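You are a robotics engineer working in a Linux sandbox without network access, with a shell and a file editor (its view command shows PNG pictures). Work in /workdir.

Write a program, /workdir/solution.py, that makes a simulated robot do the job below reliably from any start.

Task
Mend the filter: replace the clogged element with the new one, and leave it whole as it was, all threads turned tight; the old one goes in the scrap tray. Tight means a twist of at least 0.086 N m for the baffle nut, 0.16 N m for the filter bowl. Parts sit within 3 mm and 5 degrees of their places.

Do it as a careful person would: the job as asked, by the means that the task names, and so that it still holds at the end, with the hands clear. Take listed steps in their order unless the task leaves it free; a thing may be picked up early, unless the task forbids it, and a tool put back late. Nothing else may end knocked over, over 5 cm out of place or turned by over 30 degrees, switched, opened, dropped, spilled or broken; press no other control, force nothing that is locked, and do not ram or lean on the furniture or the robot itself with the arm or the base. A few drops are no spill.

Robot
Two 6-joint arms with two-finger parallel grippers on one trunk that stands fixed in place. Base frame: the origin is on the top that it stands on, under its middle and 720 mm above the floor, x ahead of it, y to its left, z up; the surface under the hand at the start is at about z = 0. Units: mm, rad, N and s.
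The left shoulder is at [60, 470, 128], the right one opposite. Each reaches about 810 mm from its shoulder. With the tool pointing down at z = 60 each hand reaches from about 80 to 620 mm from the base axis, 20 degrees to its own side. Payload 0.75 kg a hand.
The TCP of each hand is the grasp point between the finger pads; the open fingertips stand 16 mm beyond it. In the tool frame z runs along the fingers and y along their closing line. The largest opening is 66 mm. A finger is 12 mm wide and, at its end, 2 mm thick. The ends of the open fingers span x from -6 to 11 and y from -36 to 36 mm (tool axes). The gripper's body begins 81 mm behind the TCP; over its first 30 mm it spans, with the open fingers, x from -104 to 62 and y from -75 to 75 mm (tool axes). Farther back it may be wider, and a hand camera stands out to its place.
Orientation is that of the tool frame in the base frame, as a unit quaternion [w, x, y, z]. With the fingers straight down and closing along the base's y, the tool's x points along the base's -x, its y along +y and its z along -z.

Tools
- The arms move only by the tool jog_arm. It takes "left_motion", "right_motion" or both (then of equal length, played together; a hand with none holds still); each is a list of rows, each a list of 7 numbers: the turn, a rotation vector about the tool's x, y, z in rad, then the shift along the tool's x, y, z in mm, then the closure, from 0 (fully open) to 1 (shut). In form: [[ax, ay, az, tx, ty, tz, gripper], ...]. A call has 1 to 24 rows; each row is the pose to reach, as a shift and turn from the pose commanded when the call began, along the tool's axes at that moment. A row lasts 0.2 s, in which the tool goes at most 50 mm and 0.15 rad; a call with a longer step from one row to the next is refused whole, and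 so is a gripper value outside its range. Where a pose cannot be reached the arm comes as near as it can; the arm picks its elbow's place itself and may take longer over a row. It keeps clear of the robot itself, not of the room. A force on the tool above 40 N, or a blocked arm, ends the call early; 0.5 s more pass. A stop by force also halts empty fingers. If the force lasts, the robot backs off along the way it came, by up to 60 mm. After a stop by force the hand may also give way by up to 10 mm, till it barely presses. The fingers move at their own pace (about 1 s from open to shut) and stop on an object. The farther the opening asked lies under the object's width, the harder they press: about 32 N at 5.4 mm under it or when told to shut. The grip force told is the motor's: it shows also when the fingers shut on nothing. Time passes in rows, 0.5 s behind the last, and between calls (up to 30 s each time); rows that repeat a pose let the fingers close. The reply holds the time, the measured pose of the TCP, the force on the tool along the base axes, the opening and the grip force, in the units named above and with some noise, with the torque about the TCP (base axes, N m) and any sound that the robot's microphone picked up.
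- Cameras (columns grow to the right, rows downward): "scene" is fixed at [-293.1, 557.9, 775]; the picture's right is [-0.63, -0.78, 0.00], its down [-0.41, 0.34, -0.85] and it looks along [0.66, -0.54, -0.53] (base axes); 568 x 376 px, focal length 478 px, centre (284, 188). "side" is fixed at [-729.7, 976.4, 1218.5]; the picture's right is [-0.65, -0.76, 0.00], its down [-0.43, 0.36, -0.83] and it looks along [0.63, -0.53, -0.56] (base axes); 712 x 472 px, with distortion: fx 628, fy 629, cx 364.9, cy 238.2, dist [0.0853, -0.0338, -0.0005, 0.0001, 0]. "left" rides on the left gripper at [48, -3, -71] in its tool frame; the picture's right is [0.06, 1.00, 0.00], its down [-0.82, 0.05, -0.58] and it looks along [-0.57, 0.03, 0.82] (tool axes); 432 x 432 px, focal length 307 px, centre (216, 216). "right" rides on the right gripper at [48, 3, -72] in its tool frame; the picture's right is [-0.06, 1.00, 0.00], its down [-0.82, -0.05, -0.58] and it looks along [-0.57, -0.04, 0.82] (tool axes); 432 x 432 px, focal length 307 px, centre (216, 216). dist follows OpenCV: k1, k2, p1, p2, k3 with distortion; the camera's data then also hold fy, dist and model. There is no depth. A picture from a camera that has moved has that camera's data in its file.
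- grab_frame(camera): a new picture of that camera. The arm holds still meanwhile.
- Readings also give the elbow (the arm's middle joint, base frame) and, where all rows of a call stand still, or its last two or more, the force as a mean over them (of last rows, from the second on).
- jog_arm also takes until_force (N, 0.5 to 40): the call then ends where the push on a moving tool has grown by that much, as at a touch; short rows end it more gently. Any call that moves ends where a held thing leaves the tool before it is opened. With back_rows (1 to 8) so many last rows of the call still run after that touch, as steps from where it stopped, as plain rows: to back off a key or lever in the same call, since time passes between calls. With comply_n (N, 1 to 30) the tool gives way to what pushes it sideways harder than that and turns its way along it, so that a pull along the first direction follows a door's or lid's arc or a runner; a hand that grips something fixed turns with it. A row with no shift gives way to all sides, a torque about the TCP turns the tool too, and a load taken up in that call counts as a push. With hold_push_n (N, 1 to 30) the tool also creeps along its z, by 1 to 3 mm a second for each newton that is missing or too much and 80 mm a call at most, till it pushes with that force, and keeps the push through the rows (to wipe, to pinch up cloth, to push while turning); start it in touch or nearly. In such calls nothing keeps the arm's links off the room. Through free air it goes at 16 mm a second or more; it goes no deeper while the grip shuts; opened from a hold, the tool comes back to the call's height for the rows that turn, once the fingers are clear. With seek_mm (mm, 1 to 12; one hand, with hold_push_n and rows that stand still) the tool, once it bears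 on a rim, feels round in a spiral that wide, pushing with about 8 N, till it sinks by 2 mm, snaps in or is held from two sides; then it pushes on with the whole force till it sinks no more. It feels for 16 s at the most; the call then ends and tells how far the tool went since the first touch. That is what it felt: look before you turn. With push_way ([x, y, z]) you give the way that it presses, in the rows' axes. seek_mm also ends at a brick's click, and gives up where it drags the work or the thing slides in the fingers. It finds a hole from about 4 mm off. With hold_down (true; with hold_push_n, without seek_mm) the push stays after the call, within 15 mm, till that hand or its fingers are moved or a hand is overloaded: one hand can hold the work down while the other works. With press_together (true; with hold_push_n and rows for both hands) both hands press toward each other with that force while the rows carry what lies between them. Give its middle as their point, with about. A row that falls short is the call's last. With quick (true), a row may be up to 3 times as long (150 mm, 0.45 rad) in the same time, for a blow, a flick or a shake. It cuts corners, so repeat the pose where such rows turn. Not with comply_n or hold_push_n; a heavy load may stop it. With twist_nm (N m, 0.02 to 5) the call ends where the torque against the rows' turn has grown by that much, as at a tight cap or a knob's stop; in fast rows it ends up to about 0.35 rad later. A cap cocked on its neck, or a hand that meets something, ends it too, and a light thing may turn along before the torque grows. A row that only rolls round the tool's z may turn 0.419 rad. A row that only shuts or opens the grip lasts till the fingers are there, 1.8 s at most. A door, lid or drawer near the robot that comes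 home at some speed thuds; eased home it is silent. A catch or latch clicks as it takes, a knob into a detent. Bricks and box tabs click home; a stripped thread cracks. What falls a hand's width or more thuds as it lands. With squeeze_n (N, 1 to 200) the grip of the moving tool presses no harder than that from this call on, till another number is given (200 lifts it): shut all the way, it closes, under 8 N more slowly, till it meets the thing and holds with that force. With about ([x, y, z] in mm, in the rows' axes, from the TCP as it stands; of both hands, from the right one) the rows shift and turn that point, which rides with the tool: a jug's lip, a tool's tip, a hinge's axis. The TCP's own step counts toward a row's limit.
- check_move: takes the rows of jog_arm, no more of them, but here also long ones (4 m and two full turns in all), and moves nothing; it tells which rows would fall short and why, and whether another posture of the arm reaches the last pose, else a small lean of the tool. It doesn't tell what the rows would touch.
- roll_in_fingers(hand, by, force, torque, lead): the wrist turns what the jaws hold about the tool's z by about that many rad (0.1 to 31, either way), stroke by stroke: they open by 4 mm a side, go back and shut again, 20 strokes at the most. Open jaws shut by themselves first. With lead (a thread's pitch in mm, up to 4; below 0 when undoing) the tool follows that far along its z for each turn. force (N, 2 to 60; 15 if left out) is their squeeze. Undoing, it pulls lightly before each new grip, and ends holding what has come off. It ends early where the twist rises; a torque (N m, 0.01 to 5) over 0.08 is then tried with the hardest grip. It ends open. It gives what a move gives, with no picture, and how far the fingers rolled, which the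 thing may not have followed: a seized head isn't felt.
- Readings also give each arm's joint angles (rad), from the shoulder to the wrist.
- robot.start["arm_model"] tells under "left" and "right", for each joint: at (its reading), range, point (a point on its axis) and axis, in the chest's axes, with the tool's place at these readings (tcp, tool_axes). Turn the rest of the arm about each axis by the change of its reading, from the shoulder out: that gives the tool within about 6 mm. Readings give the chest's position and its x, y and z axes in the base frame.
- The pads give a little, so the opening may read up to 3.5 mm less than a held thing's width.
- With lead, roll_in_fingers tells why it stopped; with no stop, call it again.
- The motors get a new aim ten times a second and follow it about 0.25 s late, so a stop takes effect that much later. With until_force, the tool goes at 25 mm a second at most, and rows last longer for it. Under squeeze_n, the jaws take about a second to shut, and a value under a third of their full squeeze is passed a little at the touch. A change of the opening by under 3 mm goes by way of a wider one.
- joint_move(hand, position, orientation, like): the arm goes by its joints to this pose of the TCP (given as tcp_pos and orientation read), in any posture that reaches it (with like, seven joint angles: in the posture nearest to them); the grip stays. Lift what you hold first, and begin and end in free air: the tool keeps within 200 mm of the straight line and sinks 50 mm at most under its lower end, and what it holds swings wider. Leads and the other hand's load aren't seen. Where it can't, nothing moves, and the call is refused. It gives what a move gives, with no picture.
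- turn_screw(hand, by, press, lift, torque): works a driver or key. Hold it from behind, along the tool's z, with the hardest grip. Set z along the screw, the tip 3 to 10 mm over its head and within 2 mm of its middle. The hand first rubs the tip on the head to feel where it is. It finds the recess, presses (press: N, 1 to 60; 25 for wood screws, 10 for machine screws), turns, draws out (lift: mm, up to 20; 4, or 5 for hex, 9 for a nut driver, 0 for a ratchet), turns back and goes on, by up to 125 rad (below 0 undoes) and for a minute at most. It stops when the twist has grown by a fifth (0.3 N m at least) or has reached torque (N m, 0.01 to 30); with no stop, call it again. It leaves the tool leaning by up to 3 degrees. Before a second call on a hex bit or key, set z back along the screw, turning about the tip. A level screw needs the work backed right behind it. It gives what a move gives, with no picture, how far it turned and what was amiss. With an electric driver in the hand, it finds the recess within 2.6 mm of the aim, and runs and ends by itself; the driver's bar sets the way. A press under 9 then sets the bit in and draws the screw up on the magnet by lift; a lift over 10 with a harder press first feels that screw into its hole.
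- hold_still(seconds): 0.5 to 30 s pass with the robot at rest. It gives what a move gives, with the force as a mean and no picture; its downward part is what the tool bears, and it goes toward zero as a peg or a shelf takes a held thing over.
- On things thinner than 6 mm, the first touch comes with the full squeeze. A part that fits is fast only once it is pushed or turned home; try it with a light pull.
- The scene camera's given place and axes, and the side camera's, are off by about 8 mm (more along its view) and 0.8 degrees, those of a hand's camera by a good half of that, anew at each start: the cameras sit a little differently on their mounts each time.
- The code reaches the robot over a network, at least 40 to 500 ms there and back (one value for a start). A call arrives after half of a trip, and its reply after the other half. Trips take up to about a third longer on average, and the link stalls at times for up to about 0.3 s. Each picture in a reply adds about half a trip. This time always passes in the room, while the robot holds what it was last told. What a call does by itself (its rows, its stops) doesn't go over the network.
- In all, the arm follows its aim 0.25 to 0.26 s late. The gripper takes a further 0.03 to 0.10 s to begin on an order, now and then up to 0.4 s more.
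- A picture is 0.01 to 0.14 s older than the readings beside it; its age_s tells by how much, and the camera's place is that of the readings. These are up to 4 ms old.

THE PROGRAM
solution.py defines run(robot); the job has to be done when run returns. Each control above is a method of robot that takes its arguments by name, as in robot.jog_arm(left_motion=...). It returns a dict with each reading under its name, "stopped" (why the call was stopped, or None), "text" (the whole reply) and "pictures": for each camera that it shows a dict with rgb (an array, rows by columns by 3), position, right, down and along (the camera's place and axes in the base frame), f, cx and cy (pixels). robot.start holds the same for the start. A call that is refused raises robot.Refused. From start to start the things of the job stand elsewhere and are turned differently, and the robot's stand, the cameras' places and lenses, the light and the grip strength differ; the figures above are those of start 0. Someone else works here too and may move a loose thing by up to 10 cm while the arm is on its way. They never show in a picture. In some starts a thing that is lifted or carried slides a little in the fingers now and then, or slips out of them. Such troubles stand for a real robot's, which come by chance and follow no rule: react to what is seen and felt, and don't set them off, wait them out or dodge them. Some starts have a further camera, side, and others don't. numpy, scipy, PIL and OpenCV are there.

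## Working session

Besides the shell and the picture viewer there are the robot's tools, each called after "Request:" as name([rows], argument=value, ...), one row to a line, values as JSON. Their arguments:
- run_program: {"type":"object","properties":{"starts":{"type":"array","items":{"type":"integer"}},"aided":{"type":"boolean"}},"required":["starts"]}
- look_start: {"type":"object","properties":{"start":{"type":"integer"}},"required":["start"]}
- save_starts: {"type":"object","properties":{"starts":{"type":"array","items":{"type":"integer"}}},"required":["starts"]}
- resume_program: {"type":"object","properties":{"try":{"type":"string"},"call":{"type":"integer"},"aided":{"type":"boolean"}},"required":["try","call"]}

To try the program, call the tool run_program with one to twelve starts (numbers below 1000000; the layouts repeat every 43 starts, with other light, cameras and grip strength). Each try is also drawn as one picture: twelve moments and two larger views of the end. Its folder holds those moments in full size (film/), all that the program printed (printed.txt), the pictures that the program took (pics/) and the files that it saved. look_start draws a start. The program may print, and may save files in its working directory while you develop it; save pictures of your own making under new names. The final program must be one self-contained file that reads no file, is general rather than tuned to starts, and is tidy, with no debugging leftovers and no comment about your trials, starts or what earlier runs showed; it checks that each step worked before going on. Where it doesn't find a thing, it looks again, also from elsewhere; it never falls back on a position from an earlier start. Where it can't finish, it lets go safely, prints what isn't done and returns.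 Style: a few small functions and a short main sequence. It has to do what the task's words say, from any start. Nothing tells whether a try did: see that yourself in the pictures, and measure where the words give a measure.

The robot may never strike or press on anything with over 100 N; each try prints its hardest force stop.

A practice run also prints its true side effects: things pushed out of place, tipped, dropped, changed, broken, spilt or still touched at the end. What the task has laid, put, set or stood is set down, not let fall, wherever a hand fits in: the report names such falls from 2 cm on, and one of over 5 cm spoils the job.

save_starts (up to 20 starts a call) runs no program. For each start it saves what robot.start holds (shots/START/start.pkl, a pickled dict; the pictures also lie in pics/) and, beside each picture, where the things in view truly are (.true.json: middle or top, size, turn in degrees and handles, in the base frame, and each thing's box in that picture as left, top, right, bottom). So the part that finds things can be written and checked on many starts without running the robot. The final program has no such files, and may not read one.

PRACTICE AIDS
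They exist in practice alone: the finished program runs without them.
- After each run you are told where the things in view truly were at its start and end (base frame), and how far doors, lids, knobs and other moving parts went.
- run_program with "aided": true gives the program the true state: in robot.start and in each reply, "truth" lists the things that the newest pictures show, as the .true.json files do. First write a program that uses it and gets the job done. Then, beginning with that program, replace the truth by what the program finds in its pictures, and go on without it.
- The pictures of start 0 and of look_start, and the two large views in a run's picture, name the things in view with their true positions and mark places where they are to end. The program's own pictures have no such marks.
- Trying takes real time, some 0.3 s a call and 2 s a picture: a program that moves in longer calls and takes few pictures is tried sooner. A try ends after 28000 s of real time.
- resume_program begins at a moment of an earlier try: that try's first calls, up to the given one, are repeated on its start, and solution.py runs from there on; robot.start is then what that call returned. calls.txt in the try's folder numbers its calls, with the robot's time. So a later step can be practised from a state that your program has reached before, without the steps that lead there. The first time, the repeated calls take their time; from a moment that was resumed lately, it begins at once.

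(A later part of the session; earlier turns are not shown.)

Request:
run_program(starts=[68,69,70,71,72,73,74,75,76,77,78,79], aided=true)

```text
start 68: the program ran to its end; ended at 896 s after 483 calls; force stops 0; side effects: none; picture: runs/042_start68/film.png
truly, at the start (base frame, mm): element middle [280.0, -150.0, 20.0], turned -123.0 degrees; baffle nut middle [233.0, -20.0, 102.0], turned -90.0 degrees; filter bowl middle [233.0, -20.0, 89.0], turned -90.0 degrees; clogged element middle [233.0, -20.0, 74.0], turned -90.0 degrees; scrap tray top [278.0, -290.0, 4.0], turned -90.0 degrees; finished rotor middle [268.0, 540.0, 95.0], turned -90.0 degrees; aluminium sleeve middle [233.0, 370.0, 21.0], turned -90.0 degrees; moulded carrier middle [378.0, 370.0, 24.0], turned -90.0 degrees; steel hub middle [408.0, 621.0, 28.0], turned -90.0 degrees; scrap tray middle [278.0, -290.0, 10.0], turned -90.0 degrees; leaflet middle [582.0, 580.0, 133.0], turned -90.0 degrees; yellow tray middle [258.0, 730.0, 10.0], turned -90.0 degrees
truly, at the end (base frame, mm): element middle [234.0, -20.0, 74.0], turned -110.0 degrees; baffle nut middle [233.0, -20.0, 102.0], turned 19.0 degrees; filter bowl middle [233.0, -20.0, 89.0], turned 160.0 degrees; clogged element middle [283.0, -290.0, 24.0], turned -122.0 degrees; scrap tray top [278.0, -290.0, 4.0], turned -90.0 degrees; finished rotor middle [268.0, 540.0, 95.0], turned -90.0 degrees; aluminium sleeve middle [233.0, 370.0, 21.0], turned -90.0 degrees; moulded carrier middle [378.0, 370.0, 24.0], turned -90.0 degrees; scrap tray middle [278.0, -290.0, 10.0], turned -90.0 degrees; steel hub middle [408.0, 621.0, 28.0], turned -90.0 degrees; leaflet middle [592.0, -61.0, 133.0], turned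 -90.0 degrees; leaflet middle [582.0, 580.0, 133.0], turned -90.0 degrees; yellow tray middle [258.0, 730.0, 10.0], turned -90.0 degrees

start 69: the program ran to its end; ended at 967 s after 444 calls; force stops 0; side effects: none; picture: runs/042_start69/film.png
truly, at the start (base frame, mm): element middle [122.0, -193.0, 20.0], turned -31.0 degrees; baffle nut middle [283.0, -70.0, 102.0], turned -90.0 degrees; filter bowl middle [283.0, -70.0, 89.0], turned -90.0 degrees; clogged element middle [283.0, -70.0, 74.0], turned -90.0 degrees; scrap tray top [328.0, -340.0, 4.0], turned -90.0 degrees; finished rotor middle [318.0, 490.0, 95.0], turned -90.0 degrees; aluminium sleeve middle [283.0, 320.0, 21.0], turned -90.0 degrees; steel hub middle [458.0, 571.0, 28.0], turned -90.0 degrees; scrap tray middle [328.0, -340.0, 10.0], turned -90.0 degrees; moulded carrier middle [428.0, 320.0, 24.0], turned -90.0 degrees; yellow tray middle [308.0, 680.0, 10.0], turned -90.0 degrees; leaflet middle [632.0, 530.0, 133.0], turned -90.0 degrees
truly, at the end (base frame, mm): element middle [283.0, -69.0, 74.0], turned -46.0 degrees; baffle nut middle [283.0, -70.0, 102.0], turned 1.0 degrees; filter bowl middle [283.0, -70.0, 89.0], turned 177.0 degrees; clogged element middle [330.0, -338.0, 24.0], turned -125.0 degrees; scrap tray top [328.0, -340.0, 4.0], turned -90.0 degrees; finished rotor middle [318.0, 490.0, 95.0], turned -90.0 degrees; leaflet middle [592.0, -48.0, 133.0], turned -93.0 degrees; scrap tray middle [328.0, -340.0, 10.0], turned -90.0 degrees; aluminium sleeve middle [283.0, 320.0, 21.0], turned -90.0 degrees; steel hub middle [458.0, 571.0, 28.0], turned -90.0 degrees; moulded carrier middle [428.0, 320.0, 24.0], turned -90.0 degrees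; yellow tray middle [308.0, 680.0, 10.0], turned -90.0 degrees; leaflet middle [632.0, 530.0, 133.0], turned -90.0 degrees

start 70: the program ran to its end; ended at 945 s after 453 calls; force stops 0; side effects: none; picture: runs/042_start70/film.png
truly, at the start (base frame, mm): element middle [315.0, 17.0, 20.0], turned -81.0 degrees; baffle nut middle [233.0, -70.0, 102.0], turned -90.0 degrees; filter bowl middle [233.0, -70.0, 89.0], turned -90.0 degrees; clogged element middle [233.0, -70.0, 74.0], turned -90.0 degrees; scrap tray top [301.0, -252.0, 4.0], turned 81.0 degrees; finished rotor middle [268.0, 490.0, 95.0], turned -90.0 degrees; steel hub middle [408.0, 571.0, 28.0], turned -90.0 degrees; aluminium sleeve middle [233.0, 320.0, 21.0], turned -90.0 degrees; moulded carrier middle [378.0, 320.0, 24.0], turned -90.0 degrees; leaflet middle [582.0, 530.0, 133.0], turned -90.0 degrees; yellow tray middle [258.0, 680.0, 10.0], turned -90.0 degrees; scrap tray middle [301.0, -252.0, 10.0], turned 81.0 degrees
truly, at the end (base frame, mm): element middle [234.0, -70.0, 74.0], turned -102.0 degrees; baffle nut middle [233.0, -70.0, 102.0], turned 25.0 degrees; filter bowl middle [233.0, -70.0, 89.0], turned 173.0 degrees; clogged element middle [306.0, -249.0, 24.0], turned -115.0 degrees; scrap tray top [301.0, -252.0, 4.0], turned 81.0 degrees; finished rotor middle [268.0, 490.0, 95.0], turned -90.0 degrees; scrap tray middle [301.0, -252.0, 10.0], turned 81.0 degrees; steel hub middle [408.0, 571.0, 28.0], turned -90.0 degrees; aluminium sleeve middle [233.0, 320.0, 21.0], turned -90.0 degrees; moulded carrier middle [378.0, 320.0, 24.0], turned -90.0 degrees; leaflet middle [577.0, -93.0, 133.0], turned -88.0 degrees; leaflet middle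 [582.0, 530.0, 133.0], turned -90.0 degrees; yellow tray middle [258.0, 680.0, 10.0], turned -90.0 degrees

start 71: the program ran to its end; ended at 911 s after 439 calls; force stops 0; side effects: none; picture: runs/042_start71/film.png
truly, at the start (base frame, mm): element middle [284.0, 42.0, 20.0], turned 76.0 degrees; baffle nut middle [283.0, -70.0, 102.0], turned -90.0 degrees; filter bowl middle [283.0, -70.0, 89.0], turned -90.0 degrees; clogged element middle [283.0, -70.0, 74.0], turned -90.0 degrees; scrap tray top [328.0, -340.0, 4.0], turned -90.0 degrees; finished rotor middle [318.0, 490.0, 95.0], turned -90.0 degrees; aluminium sleeve middle [283.0, 320.0, 21.0], turned -90.0 degrees; scrap tray middle [328.0, -340.0, 10.0], turned -90.0 degrees; steel hub middle [458.0, 571.0, 28.0], turned -90.0 degrees; moulded carrier middle [428.0, 320.0, 24.0], turned -90.0 degrees; yellow tray middle [308.0, 680.0, 10.0], turned -90.0 degrees; leaflet middle [631.0, 530.0, 133.0], turned -90.0 degrees
truly, at the end (base frame, mm): element middle [284.0, -70.0, 74.0], turned 78.0 degrees; baffle nut middle [283.0, -70.0, 102.0], turned 21.0 degrees; filter bowl middle [283.0, -70.0, 89.0], turned 159.0 degrees; clogged element middle [330.0, -341.0, 24.0], turned -125.0 degrees; scrap tray top [329.0, -339.0, 4.0], turned -90.0 degrees; finished rotor middle [318.0, 490.0, 95.0], turned -90.0 degrees; aluminium sleeve middle [283.0, 320.0, 21.0], turned -90.0 degrees; scrap tray middle [329.0, -339.0, 10.0], turned -90.0 degrees; steel hub middle [458.0, 571.0, 28.0], turned -90.0 degrees; moulded carrier middle [428.0, 320.0, 24.0], turned -90.0 degrees; yellow tray middle [308.0, 680.0, 10.0], turned -90.0 degrees; leaflet middle [640.0,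 21.0, 133.0], turned -89.0 degrees; leaflet middle [631.0, 530.0, 133.0], turned -90.0 degrees

start 72: the program ran to its end; ended at 1024 s after 471 calls; force stops 0; side effects: none; picture: runs/042_start72/film.png
truly, at the start (base frame, mm): element middle [388.0, -59.0, 20.0], turned -177.0 degrees; baffle nut middle [283.0, -70.0, 102.0], turned -90.0 degrees; filter bowl middle [283.0, -70.0, 89.0], turned -90.0 degrees; clogged element middle [283.0, -70.0, 74.0], turned -90.0 degrees; scrap tray top [222.0, -224.0, 4.0], turned -114.0 degrees; finished rotor middle [318.0, 490.0, 95.0], turned -90.0 degrees; steel hub middle [458.0, 571.0, 28.0], turned -90.0 degrees; moulded carrier middle [428.0, 320.0, 24.0], turned -90.0 degrees; leaflet middle [631.0, 530.0, 133.0], turned -90.0 degrees; aluminium sleeve middle [283.0, 320.0, 21.0], turned -90.0 degrees; scrap tray middle [222.0, -224.0, 10.0], turned -114.0 degrees; yellow tray middle [308.0, 680.0, 10.0], turned -90.0 degrees; leaflet middle [567.0, -51.0, 133.0], turned -103.0 degrees
truly, at the end (base frame, mm): element middle [284.0, -70.0, 74.0], turned -159.0 degrees; baffle nut middle [283.0, -70.0, 102.0], turned 19.0 degrees; filter bowl middle [283.0, -70.0, 89.0], turned 155.0 degrees; clogged element middle [226.0, -223.0, 24.0], turned -95.0 degrees; scrap tray top [222.0, -223.0, 4.0], turned -114.0 degrees; finished rotor middle [318.0, 490.0, 95.0], turned -90.0 degrees; scrap tray middle [222.0, -223.0, 10.0], turned -114.0 degrees; steel hub middle [458.0, 571.0, 28.0], turned -90.0 degrees; leaflet middle [567.0, -51.0, 133.0], turned -103.0 degrees; moulded carrier middle [428.0, 320.0, 24.0], turned -90.0 degrees; leaflet middle [631.0, 530.0, 133.0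], turned -90.0 degrees; aluminium sleeve middle [283.0, 320.0, 21.0], turned -90.0 degrees; yellow tray middle [308.0, 680.0, 10.0], turned -90.0 degrees

start 73: the program ran to its end; ended at 845 s after 456 calls; force stops 0; side effects: none; picture: runs/042_start73/film.png
truly, at the start (base frame, mm): element middle [216.0, -34.0, 20.0], turned 54.0 degrees; baffle nut middle [283.0, -120.0, 102.0], turned -90.0 degrees; filter bowl middle [283.0, -120.0, 89.0], turned -90.0 degrees; clogged element middle [283.0, -120.0, 74.0], turned -90.0 degrees; scrap tray top [359.0, -293.0, 4.0], turned 12.0 degrees; finished rotor middle [318.0, 440.0, 95.0], turned -90.0 degrees; scrap tray middle [359.0, -293.0, 10.0], turned 12.0 degrees; steel hub middle [458.0, 521.0, 28.0], turned -90.0 degrees; yellow tray middle [308.0, 630.0, 10.0], turned -90.0 degrees; aluminium sleeve middle [283.0, 270.0, 21.0], turned -90.0 degrees; moulded carrier middle [428.0, 270.0, 24.0], turned -90.0 degrees; leaflet middle [606.0, -184.0, 133.0], turned -98.0 degrees; leaflet middle [632.0, 480.0, 133.0], turned -90.0 degrees
truly, at the end (base frame, mm): element middle [283.0, -121.0, 74.0], turned -1.0 degrees; baffle nut middle [283.0, -120.0, 102.0], turned 21.0 degrees; filter bowl middle [283.0, -120.0, 89.0], turned 171.0 degrees; clogged element middle [363.0, -291.0, 24.0], turned -117.0 degrees; scrap tray top [359.0, -293.0, 4.0], turned 12.0 degrees; finished rotor middle [318.0, 440.0, 95.0], turned -90.0 degrees; scrap tray middle [359.0, -293.0, 10.0], turned 12.0 degrees; steel hub middle [458.0, 521.0, 28.0], turned -90.0 degrees; leaflet middle [606.0, -184.0, 133.0], turned -98.0 degrees; yellow tray middle [308.0, 630.0, 10.0], turned -90.0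 degrees; aluminium sleeve middle [283.0, 270.0, 21.0], turned -90.0 degrees; moulded carrier middle [428.0, 270.0, 24.0], turned -90.0 degrees; leaflet middle [632.0, 480.0, 133.0], turned -90.0 degrees

start 74: the program ran to its end; ended at 862 s after 481 calls; force stops 0; side effects: none; picture: runs/042_start74/film.png
truly, at the start (base frame, mm): element middle [368.0, -126.0, 20.0], turned -24.0 degrees; baffle nut middle [283.0, -70.0, 102.0], turned -90.0 degrees; filter bowl middle [283.0, -70.0, 89.0], turned -90.0 degrees; clogged element middle [283.0, -70.0, 74.0], turned -90.0 degrees; scrap tray top [328.0, -340.0, 4.0], turned -90.0 degrees; finished rotor middle [318.0, 490.0, 95.0], turned -90.0 degrees; steel hub middle [458.0, 571.0, 28.0], turned -90.0 degrees; scrap tray middle [328.0, -340.0, 10.0], turned -90.0 degrees; moulded carrier middle [428.0, 320.0, 24.0], turned -90.0 degrees; leaflet middle [631.0, 530.0, 133.0], turned -90.0 degrees; aluminium sleeve middle [283.0, 320.0, 21.0], turned -90.0 degrees; yellow tray middle [308.0, 680.0, 10.0], turned -90.0 degrees
truly, at the end (base frame, mm): element middle [284.0, -70.0, 74.0], turned 75.0 degrees; baffle nut middle [283.0, -70.0, 102.0], turned 16.0 degrees; filter bowl middle [283.0, -70.0, 89.0], turned 175.0 degrees; clogged element middle [331.0, -341.0, 24.0], turned -126.0 degrees; scrap tray top [328.0, -340.0, 4.0], turned -90.0 degrees; finished rotor middle [318.0, 490.0, 95.0], turned -90.0 degrees; steel hub middle [458.0, 571.0, 28.0], turned -90.0 degrees; moulded carrier middle [428.0, 320.0, 24.0], turned -90.0 degrees; leaflet middle [631.0, 530.0, 133.0], turned -90.0 degrees; leaflet middle [580.0, -38.0, 133.0], turned -83.0 degrees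; aluminium sleeve middle [283.0, 320.0, 21.0], turned -90.0 degrees; scrap tray middle [328.0, -340.0, 10.0], turned -90.0 degrees; yellow tray middle [308.0, 680.0, 10.0], turned -90.0 degrees

start 75: the program ran to its end; ended at 806 s after 448 calls; force stops 0; side effects: none; picture: runs/042_start75/film.png
truly, at the start (base frame, mm): element middle [195.0, -149.0, 20.0], turned -162.0 degrees; baffle nut middle [283.0, -70.0, 102.0], turned -90.0 degrees; filter bowl middle [283.0, -70.0, 89.0], turned -90.0 degrees; clogged element middle [283.0, -70.0, 74.0], turned -90.0 degrees; scrap tray top [328.0, -340.0, 4.0], turned -90.0 degrees; finished rotor middle [318.0, 490.0, 95.0], turned -90.0 degrees; steel hub middle [458.0, 571.0, 28.0], turned -90.0 degrees; scrap tray middle [328.0, -340.0, 10.0], turned -90.0 degrees; moulded carrier middle [428.0, 320.0, 24.0], turned -90.0 degrees; leaflet middle [631.0, 530.0, 133.0], turned -90.0 degrees; aluminium sleeve middle [283.0, 320.0, 21.0], turned -90.0 degrees; yellow tray middle [308.0, 680.0, 10.0], turned -90.0 degrees
truly, at the end (base frame, mm): element middle [283.0, -70.0, 74.0], turned -177.0 degrees; baffle nut middle [283.0, -70.0, 102.0], turned 18.0 degrees; filter bowl middle [283.0, -70.0, 89.0], turned 171.0 degrees; clogged element middle [330.0, -340.0, 24.0], turned -127.0 degrees; scrap tray top [328.0, -340.0, 4.0], turned -90.0 degrees; finished rotor middle [318.0, 490.0, 95.0], turned -90.0 degrees; steel hub middle [458.0, 571.0, 28.0], turned -90.0 degrees; leaflet middle [557.0, 11.0, 133.0], turned -108.0 degrees; moulded carrier middle [428.0, 320.0, 24.0], turned -90.0 degrees; leaflet middle [631.0, 530.0, 133.0], turned -90.0 degrees; aluminium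 sleeve middle [283.0, 320.0, 21.0], turned -90.0 degrees; scrap tray middle [328.0, -340.0, 10.0], turned -90.0 degrees; yellow tray middle [308.0, 680.0, 10.0], turned -90.0 degrees

start 76: the program ran to its end; ended at 824 s after 468 calls; force stops 0; side effects: none; picture: runs/042_start76/film.png
truly, at the start (base frame, mm): element middle [139.0, -130.0, 20.0], turned 169.0 degrees; baffle nut middle [233.0, -70.0, 102.0], turned -90.0 degrees; filter bowl middle [233.0, -70.0, 89.0], turned -90.0 degrees; clogged element middle [233.0, -70.0, 74.0], turned -90.0 degrees; scrap tray top [278.0, -340.0, 4.0], turned -90.0 degrees; finished rotor middle [268.0, 490.0, 95.0], turned -90.0 degrees; steel hub middle [408.0, 571.0, 28.0], turned -90.0 degrees; aluminium sleeve middle [233.0, 320.0, 21.0], turned -90.0 degrees; scrap tray middle [278.0, -340.0, 10.0], turned -90.0 degrees; moulded carrier middle [378.0, 320.0, 24.0], turned -90.0 degrees; leaflet middle [582.0, 530.0, 133.0], turned -90.0 degrees; yellow tray middle [258.0, 680.0, 10.0], turned -90.0 degrees; leaflet middle [467.0, -159.0, 133.0], turned -92.0 degrees
truly, at the end (base frame, mm): element middle [234.0, -70.0, 74.0], turned 171.0 degrees; baffle nut middle [233.0, -70.0, 102.0], turned 26.0 degrees; filter bowl middle [233.0, -70.0, 89.0], turned 160.0 degrees; clogged element middle [281.0, -340.0, 24.0], turned -101.0 degrees; scrap tray top [278.0, -340.0, 4.0], turned -90.0 degrees; finished rotor middle [268.0, 490.0, 95.0], turned -90.0 degrees; leaflet middle [467.0, -159.0, 133.0], turned -92.0 degrees; steel hub middle [408.0, 571.0, 28.0], turned -90.0 degrees; scrap tray middle [278.0, -340.0, 10.0], turned -90.0 degrees; aluminium sleeve middle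 [233.0, 320.0, 21.0], turned -90.0 degrees; moulded carrier middle [378.0, 320.0, 24.0], turned -90.0 degrees; leaflet middle [582.0, 530.0, 133.0], turned -90.0 degrees; yellow tray middle [258.0, 680.0, 10.0], turned -90.0 degrees

start 77: the program ran to its end; ended at 967 s after 465 calls; force stops 0; side effects: none; picture: runs/042_start77/film.png
truly, at the start (base frame, mm): element middle [219.0, -228.0, 20.0], turned 50.0 degrees; baffle nut middle [283.0, -70.0, 102.0], turned -90.0 degrees; filter bowl middle [283.0, -70.0, 89.0], turned -90.0 degrees; clogged element middle [283.0, -70.0, 74.0], turned -90.0 degrees; scrap tray top [328.0, -340.0, 4.0], turned -90.0 degrees; finished rotor middle [318.0, 490.0, 95.0], turned -90.0 degrees; scrap tray middle [328.0, -340.0, 10.0], turned -90.0 degrees; aluminium sleeve middle [283.0, 320.0, 21.0], turned -90.0 degrees; steel hub middle [458.0, 571.0, 28.0], turned -90.0 degrees; moulded carrier middle [428.0, 320.0, 24.0], turned -90.0 degrees; yellow tray middle [308.0, 680.0, 10.0], turned -90.0 degrees; leaflet middle [631.0, 530.0, 133.0], turned -90.0 degrees; leaflet middle [572.0, -206.0, 133.0], turned -102.0 degrees
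truly, at the end (base frame, mm): element middle [283.0, -70.0, 74.0], turned 44.0 degrees; baffle nut middle [283.0, -70.0, 102.0], turned 4.0 degrees; filter bowl middle [283.0, -70.0, 89.0], turned 164.0 degrees; clogged element middle [331.0, -342.0, 24.0], turned -109.0 degrees; scrap tray top [329.0, -340.0, 4.0], turned -90.0 degrees; finished rotor middle [318.0, 490.0, 95.0], turned -90.0 degrees; leaflet middle [572.0, -206.0, 133.0], turned -102.0 degrees; aluminium sleeve middle [283.0, 320.0, 21.0], turned -90.0 degrees; scrap tray middle [329.0, -340.0, 10.0], turned -90.0 degrees; steel hub middle [458.0, 571.0, 28.0], turned -90.0 degrees; moulded carrier middle [428.0, 320.0, 24.0], turned -90.0 degrees; yellow tray middle [308.0, 680.0, 10.0], turned -90.0 degrees; leaflet middle [631.0, 530.0, 133.0], turned -90.0 degrees

start 78: the program ran to its end; ended at 922 s after 485 calls; force stops 0; side effects: none; picture: runs/042_start78/film.png
truly, at the start (base frame, mm): element middle [272.0, -177.0, 20.0], turned 168.0 degrees; baffle nut middle [233.0, -70.0, 102.0], turned -90.0 degrees; filter bowl middle [233.0, -70.0, 89.0], turned -90.0 degrees; clogged element middle [233.0, -70.0, 74.0], turned -90.0 degrees; scrap tray top [278.0, -340.0, 4.0], turned -90.0 degrees; finished rotor middle [268.0, 490.0, 95.0], turned -90.0 degrees; steel hub middle [408.0, 571.0, 28.0], turned -90.0 degrees; aluminium sleeve middle [233.0, 320.0, 21.0], turned -90.0 degrees; scrap tray middle [278.0, -340.0, 10.0], turned -90.0 degrees; moulded carrier middle [378.0, 320.0, 24.0], turned -90.0 degrees; leaflet middle [582.0, 530.0, 133.0], turned -90.0 degrees; yellow tray middle [258.0, 680.0, 10.0], turned -90.0 degrees
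truly, at the end (base frame, mm): element middle [234.0, -70.0, 74.0], turned 164.0 degrees; baffle nut middle [233.0, -70.0, 102.0], turned 3.0 degrees; filter bowl middle [233.0, -70.0, 89.0], turned 156.0 degrees; clogged element middle [285.0, -339.0, 24.0], turned -127.0 degrees; scrap tray top [278.0, -340.0, 4.0], turned -90.0 degrees; finished rotor middle [268.0, 490.0, 95.0], turned -90.0 degrees; leaflet middle [525.0, -91.0, 133.0], turned -88.0 degrees; steel hub middle [408.0, 571.0, 28.0], turned -90.0 degrees; scrap tray middle [278.0, -340.0, 10.0], turned -90.0 degrees; aluminium sleeve middle [233.0, 320.0, 21.0], turned -90.0 degrees; moulded carrier middle [378.0, 320.0, 24.0], turned -90.0 degrees; leaflet middle [582.0, 530.0, 133.0], turned -90.0 degrees; yellow tray middle [258.0, 680.0, 10.0], turned -90.0 degrees

start 79: the program ran to its end; ended at 867 s after 447 calls; force stops 0; side effects: none; picture: runs/042_start79/film.png
truly, at the start (base frame, mm): element middle [174.0, -32.0, 20.0], turned -54.0 degrees; baffle nut middle [283.0, -70.0, 102.0], turned -90.0 degrees; filter bowl middle [283.0, -70.0, 89.0], turned -90.0 degrees; clogged element middle [283.0, -70.0, 74.0], turned -90.0 degrees; scrap tray top [328.0, -340.0, 4.0], turned -90.0 degrees; finished rotor middle [318.0, 490.0, 95.0], turned -90.0 degrees; steel hub middle [458.0, 571.0, 28.0], turned -90.0 degrees; scrap tray middle [328.0, -340.0, 10.0], turned -90.0 degrees; moulded carrier middle [428.0, 320.0, 24.0], turned -90.0 degrees; leaflet middle [631.0, 530.0, 133.0], turned -90.0 degrees; aluminium sleeve middle [283.0, 320.0, 21.0], turned -90.0 degrees; yellow tray middle [308.0, 680.0, 10.0], turned -90.0 degrees
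truly, at the end (base frame, mm): element middle [283.0, -69.0, 74.0], turned -15.0 degrees; baffle nut middle [283.0, -70.0, 102.0], turned 8.0 degrees; filter bowl middle [283.0, -70.0, 89.0], turned 168.0 degrees; clogged element middle [331.0, -337.0, 24.0], turned -126.0 degrees; scrap tray top [329.0, -340.0, 4.0], turned -90.0 degrees; finished rotor middle [318.0, 490.0, 95.0], turned -90.0 degrees; steel hub middle [458.0, 571.0, 28.0], turned -90.0 degrees; leaflet middle [532.0, 28.0, 133.0], turned -81.0 degrees; moulded carrier middle [428.0, 320.0, 24.0], turned -90.0 degrees; leaflet middle [631.0, 530.0, 133.0], turned -90.0 degrees; aluminium sleeve middle [283.0, 320.0, 21.0], turned -90.0 degrees; scrap tray middle [329.0, -340.0, 10.0], turned -90.0 degrees; yellow tray middle [308.0, 680.0, 10.0], turned -90.0 degrees
```

```bash
cd /workdir && tools/final.sh && wc solution.py && sed -n 1,330p solution.py
```

```text
unused ['_', 'run'] lines 1223 longest 131
undefined set()
1218:        print("The filter is mended.")
1220:        print(f"Stopped: {trouble}. Not done: {', '.join(step[2] for step in steps)}.")
 1223  6997 54482 solution.py
from contextlib import suppress
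from copy import copy
from dataclasses import dataclass, replace
from functools import partial
from itertools import chain, permutations

import cv2
import numpy as np
from scipy import ndimage
from scipy.optimize import least_squares
from scipy.spatial.transform import Rotation

norm = np.linalg.norm
UP = np.array([0.0, 0.0, 1.0])
LEVEL = 1 - UP


class Trouble(Exception):
    """A step could not be done."""


# ---------------------------------------------------------------- geometry

def frame(place=(0, 0, 0), turn=(0, 0, 0)):
    """A 4 x 4 pose from a place and a rotation vector or matrix."""
    pose = np.eye(4)
    pose[:3, :3] = turn if np.ndim(turn) == 2 else cv2.Rodrigues(np.array(turn, float))[0]
    pose[:3, 3] = place
    return pose


def rotvec(pose):
    return Rotation.from_matrix(pose[:3, :3]).as_rotvec()


def carry(pose, points):
    return np.asarray(points, float) @ pose[:3, :3].T + pose[:3, 3]


inverse = np.linalg.inv


def downward(place, yaw):
    """The tool pointing down, its camera looking out along the heading yaw."""
    return frame(place, (0, 0, yaw)) @ np.diag([-1.0, 1, -1, 1])


def heading(angle):
    return np.stack([np.cos(angle), np.sin(angle), np.zeros_like(angle)], -1)


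def apart(places, other):
    """The level distance between places."""
    return norm((places - other)[..., :2], axis=-1)


def wrapped(angle):
    return (angle + np.pi) % (2 * np.pi) - np.pi


def yaw_of(tool):
    return np.arctan2(-tool[1, 0], -tool[0, 0])


class Chain:
    """The arm's kinematics, from the model that the robot gives."""
    JOINTS = [0, 1, 3, 4, 5, 6]

    def __init__(self, model, chest):
        self.rest = np.array(model["at"])[self.JOINTS]
        self.low, self.high = np.array(model["range"])[self.JOINTS].T
        self.points = np.array(model["point"])[self.JOINTS] + chest
        self.axes = np.array(model["axis"])[self.JOINTS]
        self.axes /= norm(self.axes, axis=1, keepdims=True)
        self.tool = frame(np.add(model["tcp"], chest), rotvec(np.transpose(model["tool_axes"])))

    def forward(self, angles):
        """The tool's pose and the Jacobian."""
        moved, axes, points = np.eye(4), [], []
        for axis, point, angle in zip(self.axes, self.points, angles - self.rest):
            axes.append(moved[:3, :3] @ axis)
            points.append(carry(moved, point))
            moved = moved @ frame(point, axis * angle) @ frame(-point)
        tool = moved @ self.tool
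        return tool, np.hstack([np.cross(axes, tool[:3, 3] - points), axes]).T

    def pose(self, angles):
        return self.forward(angles)[0]

    def solve(self, goal, angles):
        for _ in range(40):
            tool, jacobian = self.forward(angles)
            step = np.linalg.solve(jacobian, np.r_[goal[:3, 3] - tool[:3, 3], rotvec(goal @ inverse(tool))])
            if abs(step).max() < 1e-6:
                break
            angles = angles + step * min(1, 0.3 / abs(step).max())
        return angles


# ---------------------------------------------------------------- pictures

class View:
    """A picture and the pose of the camera that took it."""

    def __init__(self, picture):
        axes = np.column_stack([picture["right"], picture["down"], picture["along"]])
        self.pose = frame(picture["position"], rotvec(axes))
        self.focal = np.array([picture["f"], picture.get("fy", picture["f"])])
        self.centre = np.array([picture["cx"], picture["cy"]]) - 0.5
        rgb = np.ascontiguousarray(picture["rgb"])
        if "dist" in picture:
            lens = np.vstack([np.c_[np.diag(self.focal), self.centre], UP])
            rgb = cv2.undistort(rgb, lens, np.array(picture["dist"], float))
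        self.rgb = cv2.GaussianBlur(rgb.astype(np.float32), (0, 0), 0.6)
        self.grey = self.rgb.mean(2)
        self.hidden = np.zeros(self.grey.shape, np.uint8)

    def shows(self, points):
        return sample(self.hidden, self.pixels(points), 1) < 0.5

    def pixels(self, points, camera=None):
        local = carry(inverse(self.pose if camera is None else camera), points)
        return self.centre + self.focal * local[..., :2] / np.maximum(local[..., 2:], 1)

    def point(self, pixels, height):
        """Where the rays through these pixels meet a level plane."""
        flat = (np.asarray(pixels) - self.centre) / self.focal
        rays = np.concatenate([flat, np.ones_like(flat[..., :1])], -1) @ self.pose[:3, :3].T
        return self.pose[:3, 3] + rays * (height - self.pose[2, 3]) / rays[..., 2:]


def sample(image, pixels, outside=np.nan):
    return ndimage.map_coordinates(image, [pixels[..., 1], pixels[..., 0]], float, order=1, cval=outside)


def line(start, end, count, bright):
    """Edge points of a model, as rows of place, tangent and the direction to the brighter side."""
    along = np.subtract(end, start)
    places = start + along * (np.arange(count)[:, None] + 0.5) / count
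    return np.hstack([places, np.tile(np.r_[along / norm(along), bright], (count, 1))])


def arc(centre, radius, count, bright, middle=0.0, span=2 * np.pi):
    """Edge points on a level circle; bright is 1 where it is brighter outside, -1 inside, 0 for either."""
    angles = middle + span * ((np.arange(count) + 0.5) / count - 0.5)
    return np.hstack([centre + radius * heading(angles), heading(angles + np.pi / 2), bright * heading(angles)])


def project(view, edges, camera):
    """The edges' pixels, their normals (to the brighter side) and which of them may be brighter on either side."""
    at = view.pixels(edges[:, :3], camera)
    along, bright = (view.pixels(edges[:, :3] + 0.1 * edges[:, i:i + 3], camera) - at for i in (3, 6))
    normals = along[:, ::-1] * [1, -1] / (norm(along, axis=1, keepdims=True) + 1e-9)
    return at, np.where((normals * bright).sum(1, keepdims=True) < 0, -normals, normals), ~edges[:, 6:].any(1)


def match_edges(view, edges, camera, reach, image):
    """For each model edge, the strongest step in the image within reach pixels: points, pixels, normals."""
    at, normals, either = project(view, edges, camera)
    shifts = np.arange(-reach - 1, reach + 1.01, 0.2)
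    profiles = sample(image, at[:, None] + shifts[:, None] * normals[:, None])
    slopes = np.nan_to_num(5 * ndimage.gaussian_filter1d(profiles, 2.5, order=1, mode="nearest"))
    slopes[either] = abs(slopes[either])
    peaks = (slopes[:, 1:-1] >= slopes[:, 2:]) & (slopes[:, 1:-1] > slopes[:, :-2]) & (slopes[:, 2:] * slopes[:, :-2] > 0)
    strength = slopes[:, 1:-1] * peaks * (abs(shifts[1:-1]) <= reach)
    good = strength.max(1) > 2
    found = at + normals * shifts[1:-1][strength.argmax(1), None]
    return edges[good, :3], found[good], normals[good]


def misfit(view, matches, camera):
    points, found, normals = matches
    return ((view.pixels(points, camera) - found) * normals).sum(1)


def robust(residuals, scale):
    return np.sign(residuals) * np.sqrt(np.log1p((residuals / scale) ** 2))


def rough_change(view, edges, pose, spread, image):
    """The change of pose, in units of spread, that a narrowing random search finds to put the edges on the image's."""
    camera, random = inverse(pose) @ view.pose, np.random.default_rng(0)
    _, normals, either = project(view, edges, camera)
    changes = np.zeros((20, 6))
    for blur, scale in ((4, 1), (3, 0.35), (2, 0.15), (1.5, 0.06)):
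        changes = np.repeat(changes, 60, 0) + scale * random.normal(size=(1200, 6))
        turns = Rotation.from_rotvec(changes[:, 3:] * spread[3:]).as_matrix()
        at = view.pixels(edges[:, :3] @ turns.transpose(0, 2, 1) + (changes * spread)[:, None, :3], camera)
        slopes = np.stack([sample(ndimage.gaussian_filter(image, blur, order), at, 0) for order in ((0, 1), (1, 0))], -1)
        agree = (slopes * normals).sum(2) / (norm(slopes, axis=2) + 1.5 / blur)
        score = (np.where(either, abs(agree), np.maximum(agree, 0)) ** 4).sum(1) - 0.003 * len(edges) * (changes ** 2).sum(1)
        changes = changes[np.argsort(-score)[:20]]
    return changes[0]


def fit_pose(view, model, pose, spread, image, reaches=(5, 3, 2), search=False):
    """Moves a model, by about spread (mm, rad) at most, till its edges lie on the image's.

    Gives the pose, the edges that agree with it and their share of those in view.
    """
    def posed(change):
        return pose @ frame(*(change * spread).reshape(2, 3))

    def camera(change):
        return inverse(posed(change)) @ view.pose

    def shown(change):
        edges = model(camera(change)[:3, 3])
        return edges[view.shows(carry(posed(change), edges[:, :3]))]

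    change = np.zeros(6)
    if search:
        change = rough_change(view, shown(change), pose, spread, image)
    for reach in reaches:
        edges = shown(change)
        matches = match_edges(view, edges, camera(change), reach, image)
        change = least_squares(lambda x: np.r_[robust(misfit(view, matches, camera(x)), reach / 4), x], change, max_nfev=15).x
    close = abs(misfit(view, matches, camera(change))) < 1.2
    return posed(change), [part[close] for part in matches], close.sum() / max(len(edges), 40)


# ---------------------------------------------------------------- shapes

SCREWS = np.array([(x, y, 8.3) for x in (-41.2, 41.2) for y in (-51.2, 51.2)])


def stand_edges(eye, whole=True):
    """The service stand's plate, screws and label as seen from eye; if whole, with the bowl on the filter."""
    edges = [line((-46.8, -27, 7.2), (-46.8, 27, 7.2), 16, (1, 0, 0)),
             line((-37.4, -27, 7.2), (-37.4, 27, 7.2), 16, (-1, 0, 0))]
    for screw in SCREWS:
        edges += [arc(screw, 4.6, 12, -1), arc(screw, 2.2, 6, 1)]
    for s in (-1, 1):
        z_x, z_y = 7.2 * (s * eye[:2] < (50, 60))
        edges += [line((50 * s, -55, z_x), (50 * s, 55, z_x), 24, (s, 0, 0)),
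                  line((-45, 60 * s, z_y), (45, 60 * s, z_y), 24, (0, s, 0)),
                  line((-46, 30.3 * s, 7.2), (-38, 30.3 * s, 7.2), 4, (0, -s, 0))]
    if whole:
        facing = np.arctan2(eye[1], eye[0])
        edges += [arc(41.7 * UP, 28.75, 24, 1, facing, 1.6), arc(135 * UP, 3.65, 16, -1, facing + np.pi, 2.4)]
    edges = np.vstack(edges)
    for height in range(10, 124, 3):
        at = edges[:, :3] + (eye - edges[:, :3]) * (height - edges[:, 2:3]) / (eye[2] - edges[:, 2:3])
        in_head = (abs(at[:, :2]) < 33).all(1) | (abs(at[:, :2]) < (12, 42)).all(1)
        hidden = in_head if height < 42 else norm(at[:, :2], axis=1) < 28.5
        edges = edges[~hidden | (edges[:, 2] > height - 3)]
    return edges


def finger_edges(_eye):
    """The outline of the open fingers' ends, in the tool frame."""
    return np.vstack([edge for s in (-1, 1) for edge in (
        line((8, 32.9 * s, 16), (0, 32.9 * s, 16), 10, (0, -s, 0)),
        line((-1.35, 32.9 * s, 14), (-5.08, 32.9 * s, -14), 12, (0, -s, 0)),
        line((9.4, 35.2 * s, 14), (13.3, 42.3 * s, -4), 12, (1, 0, 0)))])


def finger_points(gap, side, length):
    """Points along the corners of a finger, from its tip back, in the tool frame."""
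    return np.array([(x, side * (gap / 2 + y), 16 - back) for back in np.linspace(0, length, 8)
                     for x in (-1 - 0.13 * back, 9 + 0.21 * back) for y in (0, 1.5 + 0.4 * back)])


class HandView(View):
    """A picture from the hand's camera, which knows what the fingers hide."""

    def __init__(self, picture, hand):
        super().__init__(picture)
        self.angles = hand.angles
        self.follow(hand)
        fingers = np.zeros(self.grey.shape, np.uint8)
        for side in (-1, 1):
            corners = self.pixels(finger_points(hand.gap, side, 61), hand.mount)
            cv2.fillConvexPoly(fingers, cv2.convexHull(corners.round().astype(np.int32)), 1)
        self.hidden = cv2.dilate(fingers, np.ones((9, 9), np.uint8))

    def follow(self, hand):
        """Takes the camera's pose from the hand's present calibration."""
        self.tool = hand.chain.pose(self.angles + hand.offsets)
        self.pose = self.tool @ hand.mount
        return self


def spot_stand(view, near):
    """The stand's rough pose, from its screw heads and its label, or None."""
    steps = np.arange(-160, 160, 0.5)
    plane = np.dstack(np.meshgrid(near[0] + steps, near[1] + steps, [8.0], indexing="ij"))
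    plan = sample(view.grey, view.pixels(plane), np.median(view.grey)).astype(np.float32)
    ring = (abs(np.hypot(*np.mgrid[-15:16, -15:16]) - 6.8) < 2.3).astype(np.float32)
    likeness = np.pad(cv2.matchTemplate(plan, ring, cv2.TM_CCOEFF_NORMED), 15)
    peaks = (likeness == ndimage.maximum_filter(likeness, 21)) & (likeness > 0.5)
    rings = plane[peaks][np.argsort(-likeness[peaks])[:8]] @ [1, 1j, 0]
    screws, row = SCREWS @ [1, 1j, 0], np.linspace(-1, 1, 12)
    light = np.r_[(screws[:, None] + 3.4 * 1j ** np.arange(4)).ravel(), -42 + 28j * row]
    dark = np.r_[30 * row - 53j, 30 * row + 53j, -42 + 38j, -42 - 38j]
    best = (0.45, None)
    for first, second in permutations(rings, 2):
        for one, other in permutations(screws, 2):
            turn = (second - first) / (other - one)
            middle = first - turn * one
            if abs(abs(turn) - 1) > 0.18 or abs(middle - complex(*near[:2])) > 100:
                continue
            spots = middle + turn * np.r_[light, dark]
            spots = np.c_[spots.real, spots.imag, np.full(len(spots), 8)]
            shades = sample(view.grey, view.pixels(spots), np.median(view.grey))
            score = np.corrcoef(shades, np.arange(len(spots)) < len(light))[0, 1]
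            if score > best[0]:
                eye = view.pose[:3, 3]
                place = eye + ((middle.real, middle.imag, 8) - eye) / abs(turn) - 8 * UP
                best = (score, frame(place, np.angle(turn) * UP))
    return best[1]


# ---------------------------------------------------------------- the hand

OPEN = 66.0
MOST_LEAN = 0.8
MOST_SLACK = 0.07
ROLL = np.eye(6)[5]
ROLL_STIFFNESS = 12.0   # N m per rad
SMALLEST_STEP = np.array([0.6, 2.0, 1.0, 1.5, 1.0, 4.0]) / 1000


def tool_pose(reply, side):
    return frame(reply[side + "_tcp_pos"], Rotation.from_quat(np.roll(reply[side + "_orientation"], -1)).as_matrix())


def park_left(robot):
    """Takes the left hand, which isn't needed, to a place high in front of its own shoulder."""
    start = robot.start
```

```bash
cd /workdir && cat tools/s.sh; ls; ls runs 2>/dev/null | tail -5; tools/s.sh 042 2>&1 | tail -60
```

```text
#!/bin/bash
# s.sh runnumber [context]
cd /workdir; for d in runs/$(printf %03d $1)_*; do echo "== $d"; grep -v '^ *$' $d/printed.txt > /tmp/pp.txt; grep -E 'EXTRA|STOP|mended|AGAIN' /tmp/pp.txt | cut -c1-230 | head -${3:-8}; grep -E -B${2:-4} 'Stopped:|Error' /tmp/pp.txt | cut -c1-200; done
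pics
runs
shots
solution.py
src
start0
tools
v
042_start75
042_start76
042_start77
042_start78
042_start79
== runs/034_start46
AGAIN 161 TEST DROP
  File "solution.py", line 995, in pick
    stand_up(bench, part)
    ~~~~~~~~^^^^^^^^^^^^^
  File "solution.py", line 1310, in stand_up
    if bench.hand.robot.n > 330: raise SystemError('enough')
                                 ^^^^^^^^^^^^^^^^^^^^^^^^^^^
SystemError: enough
```

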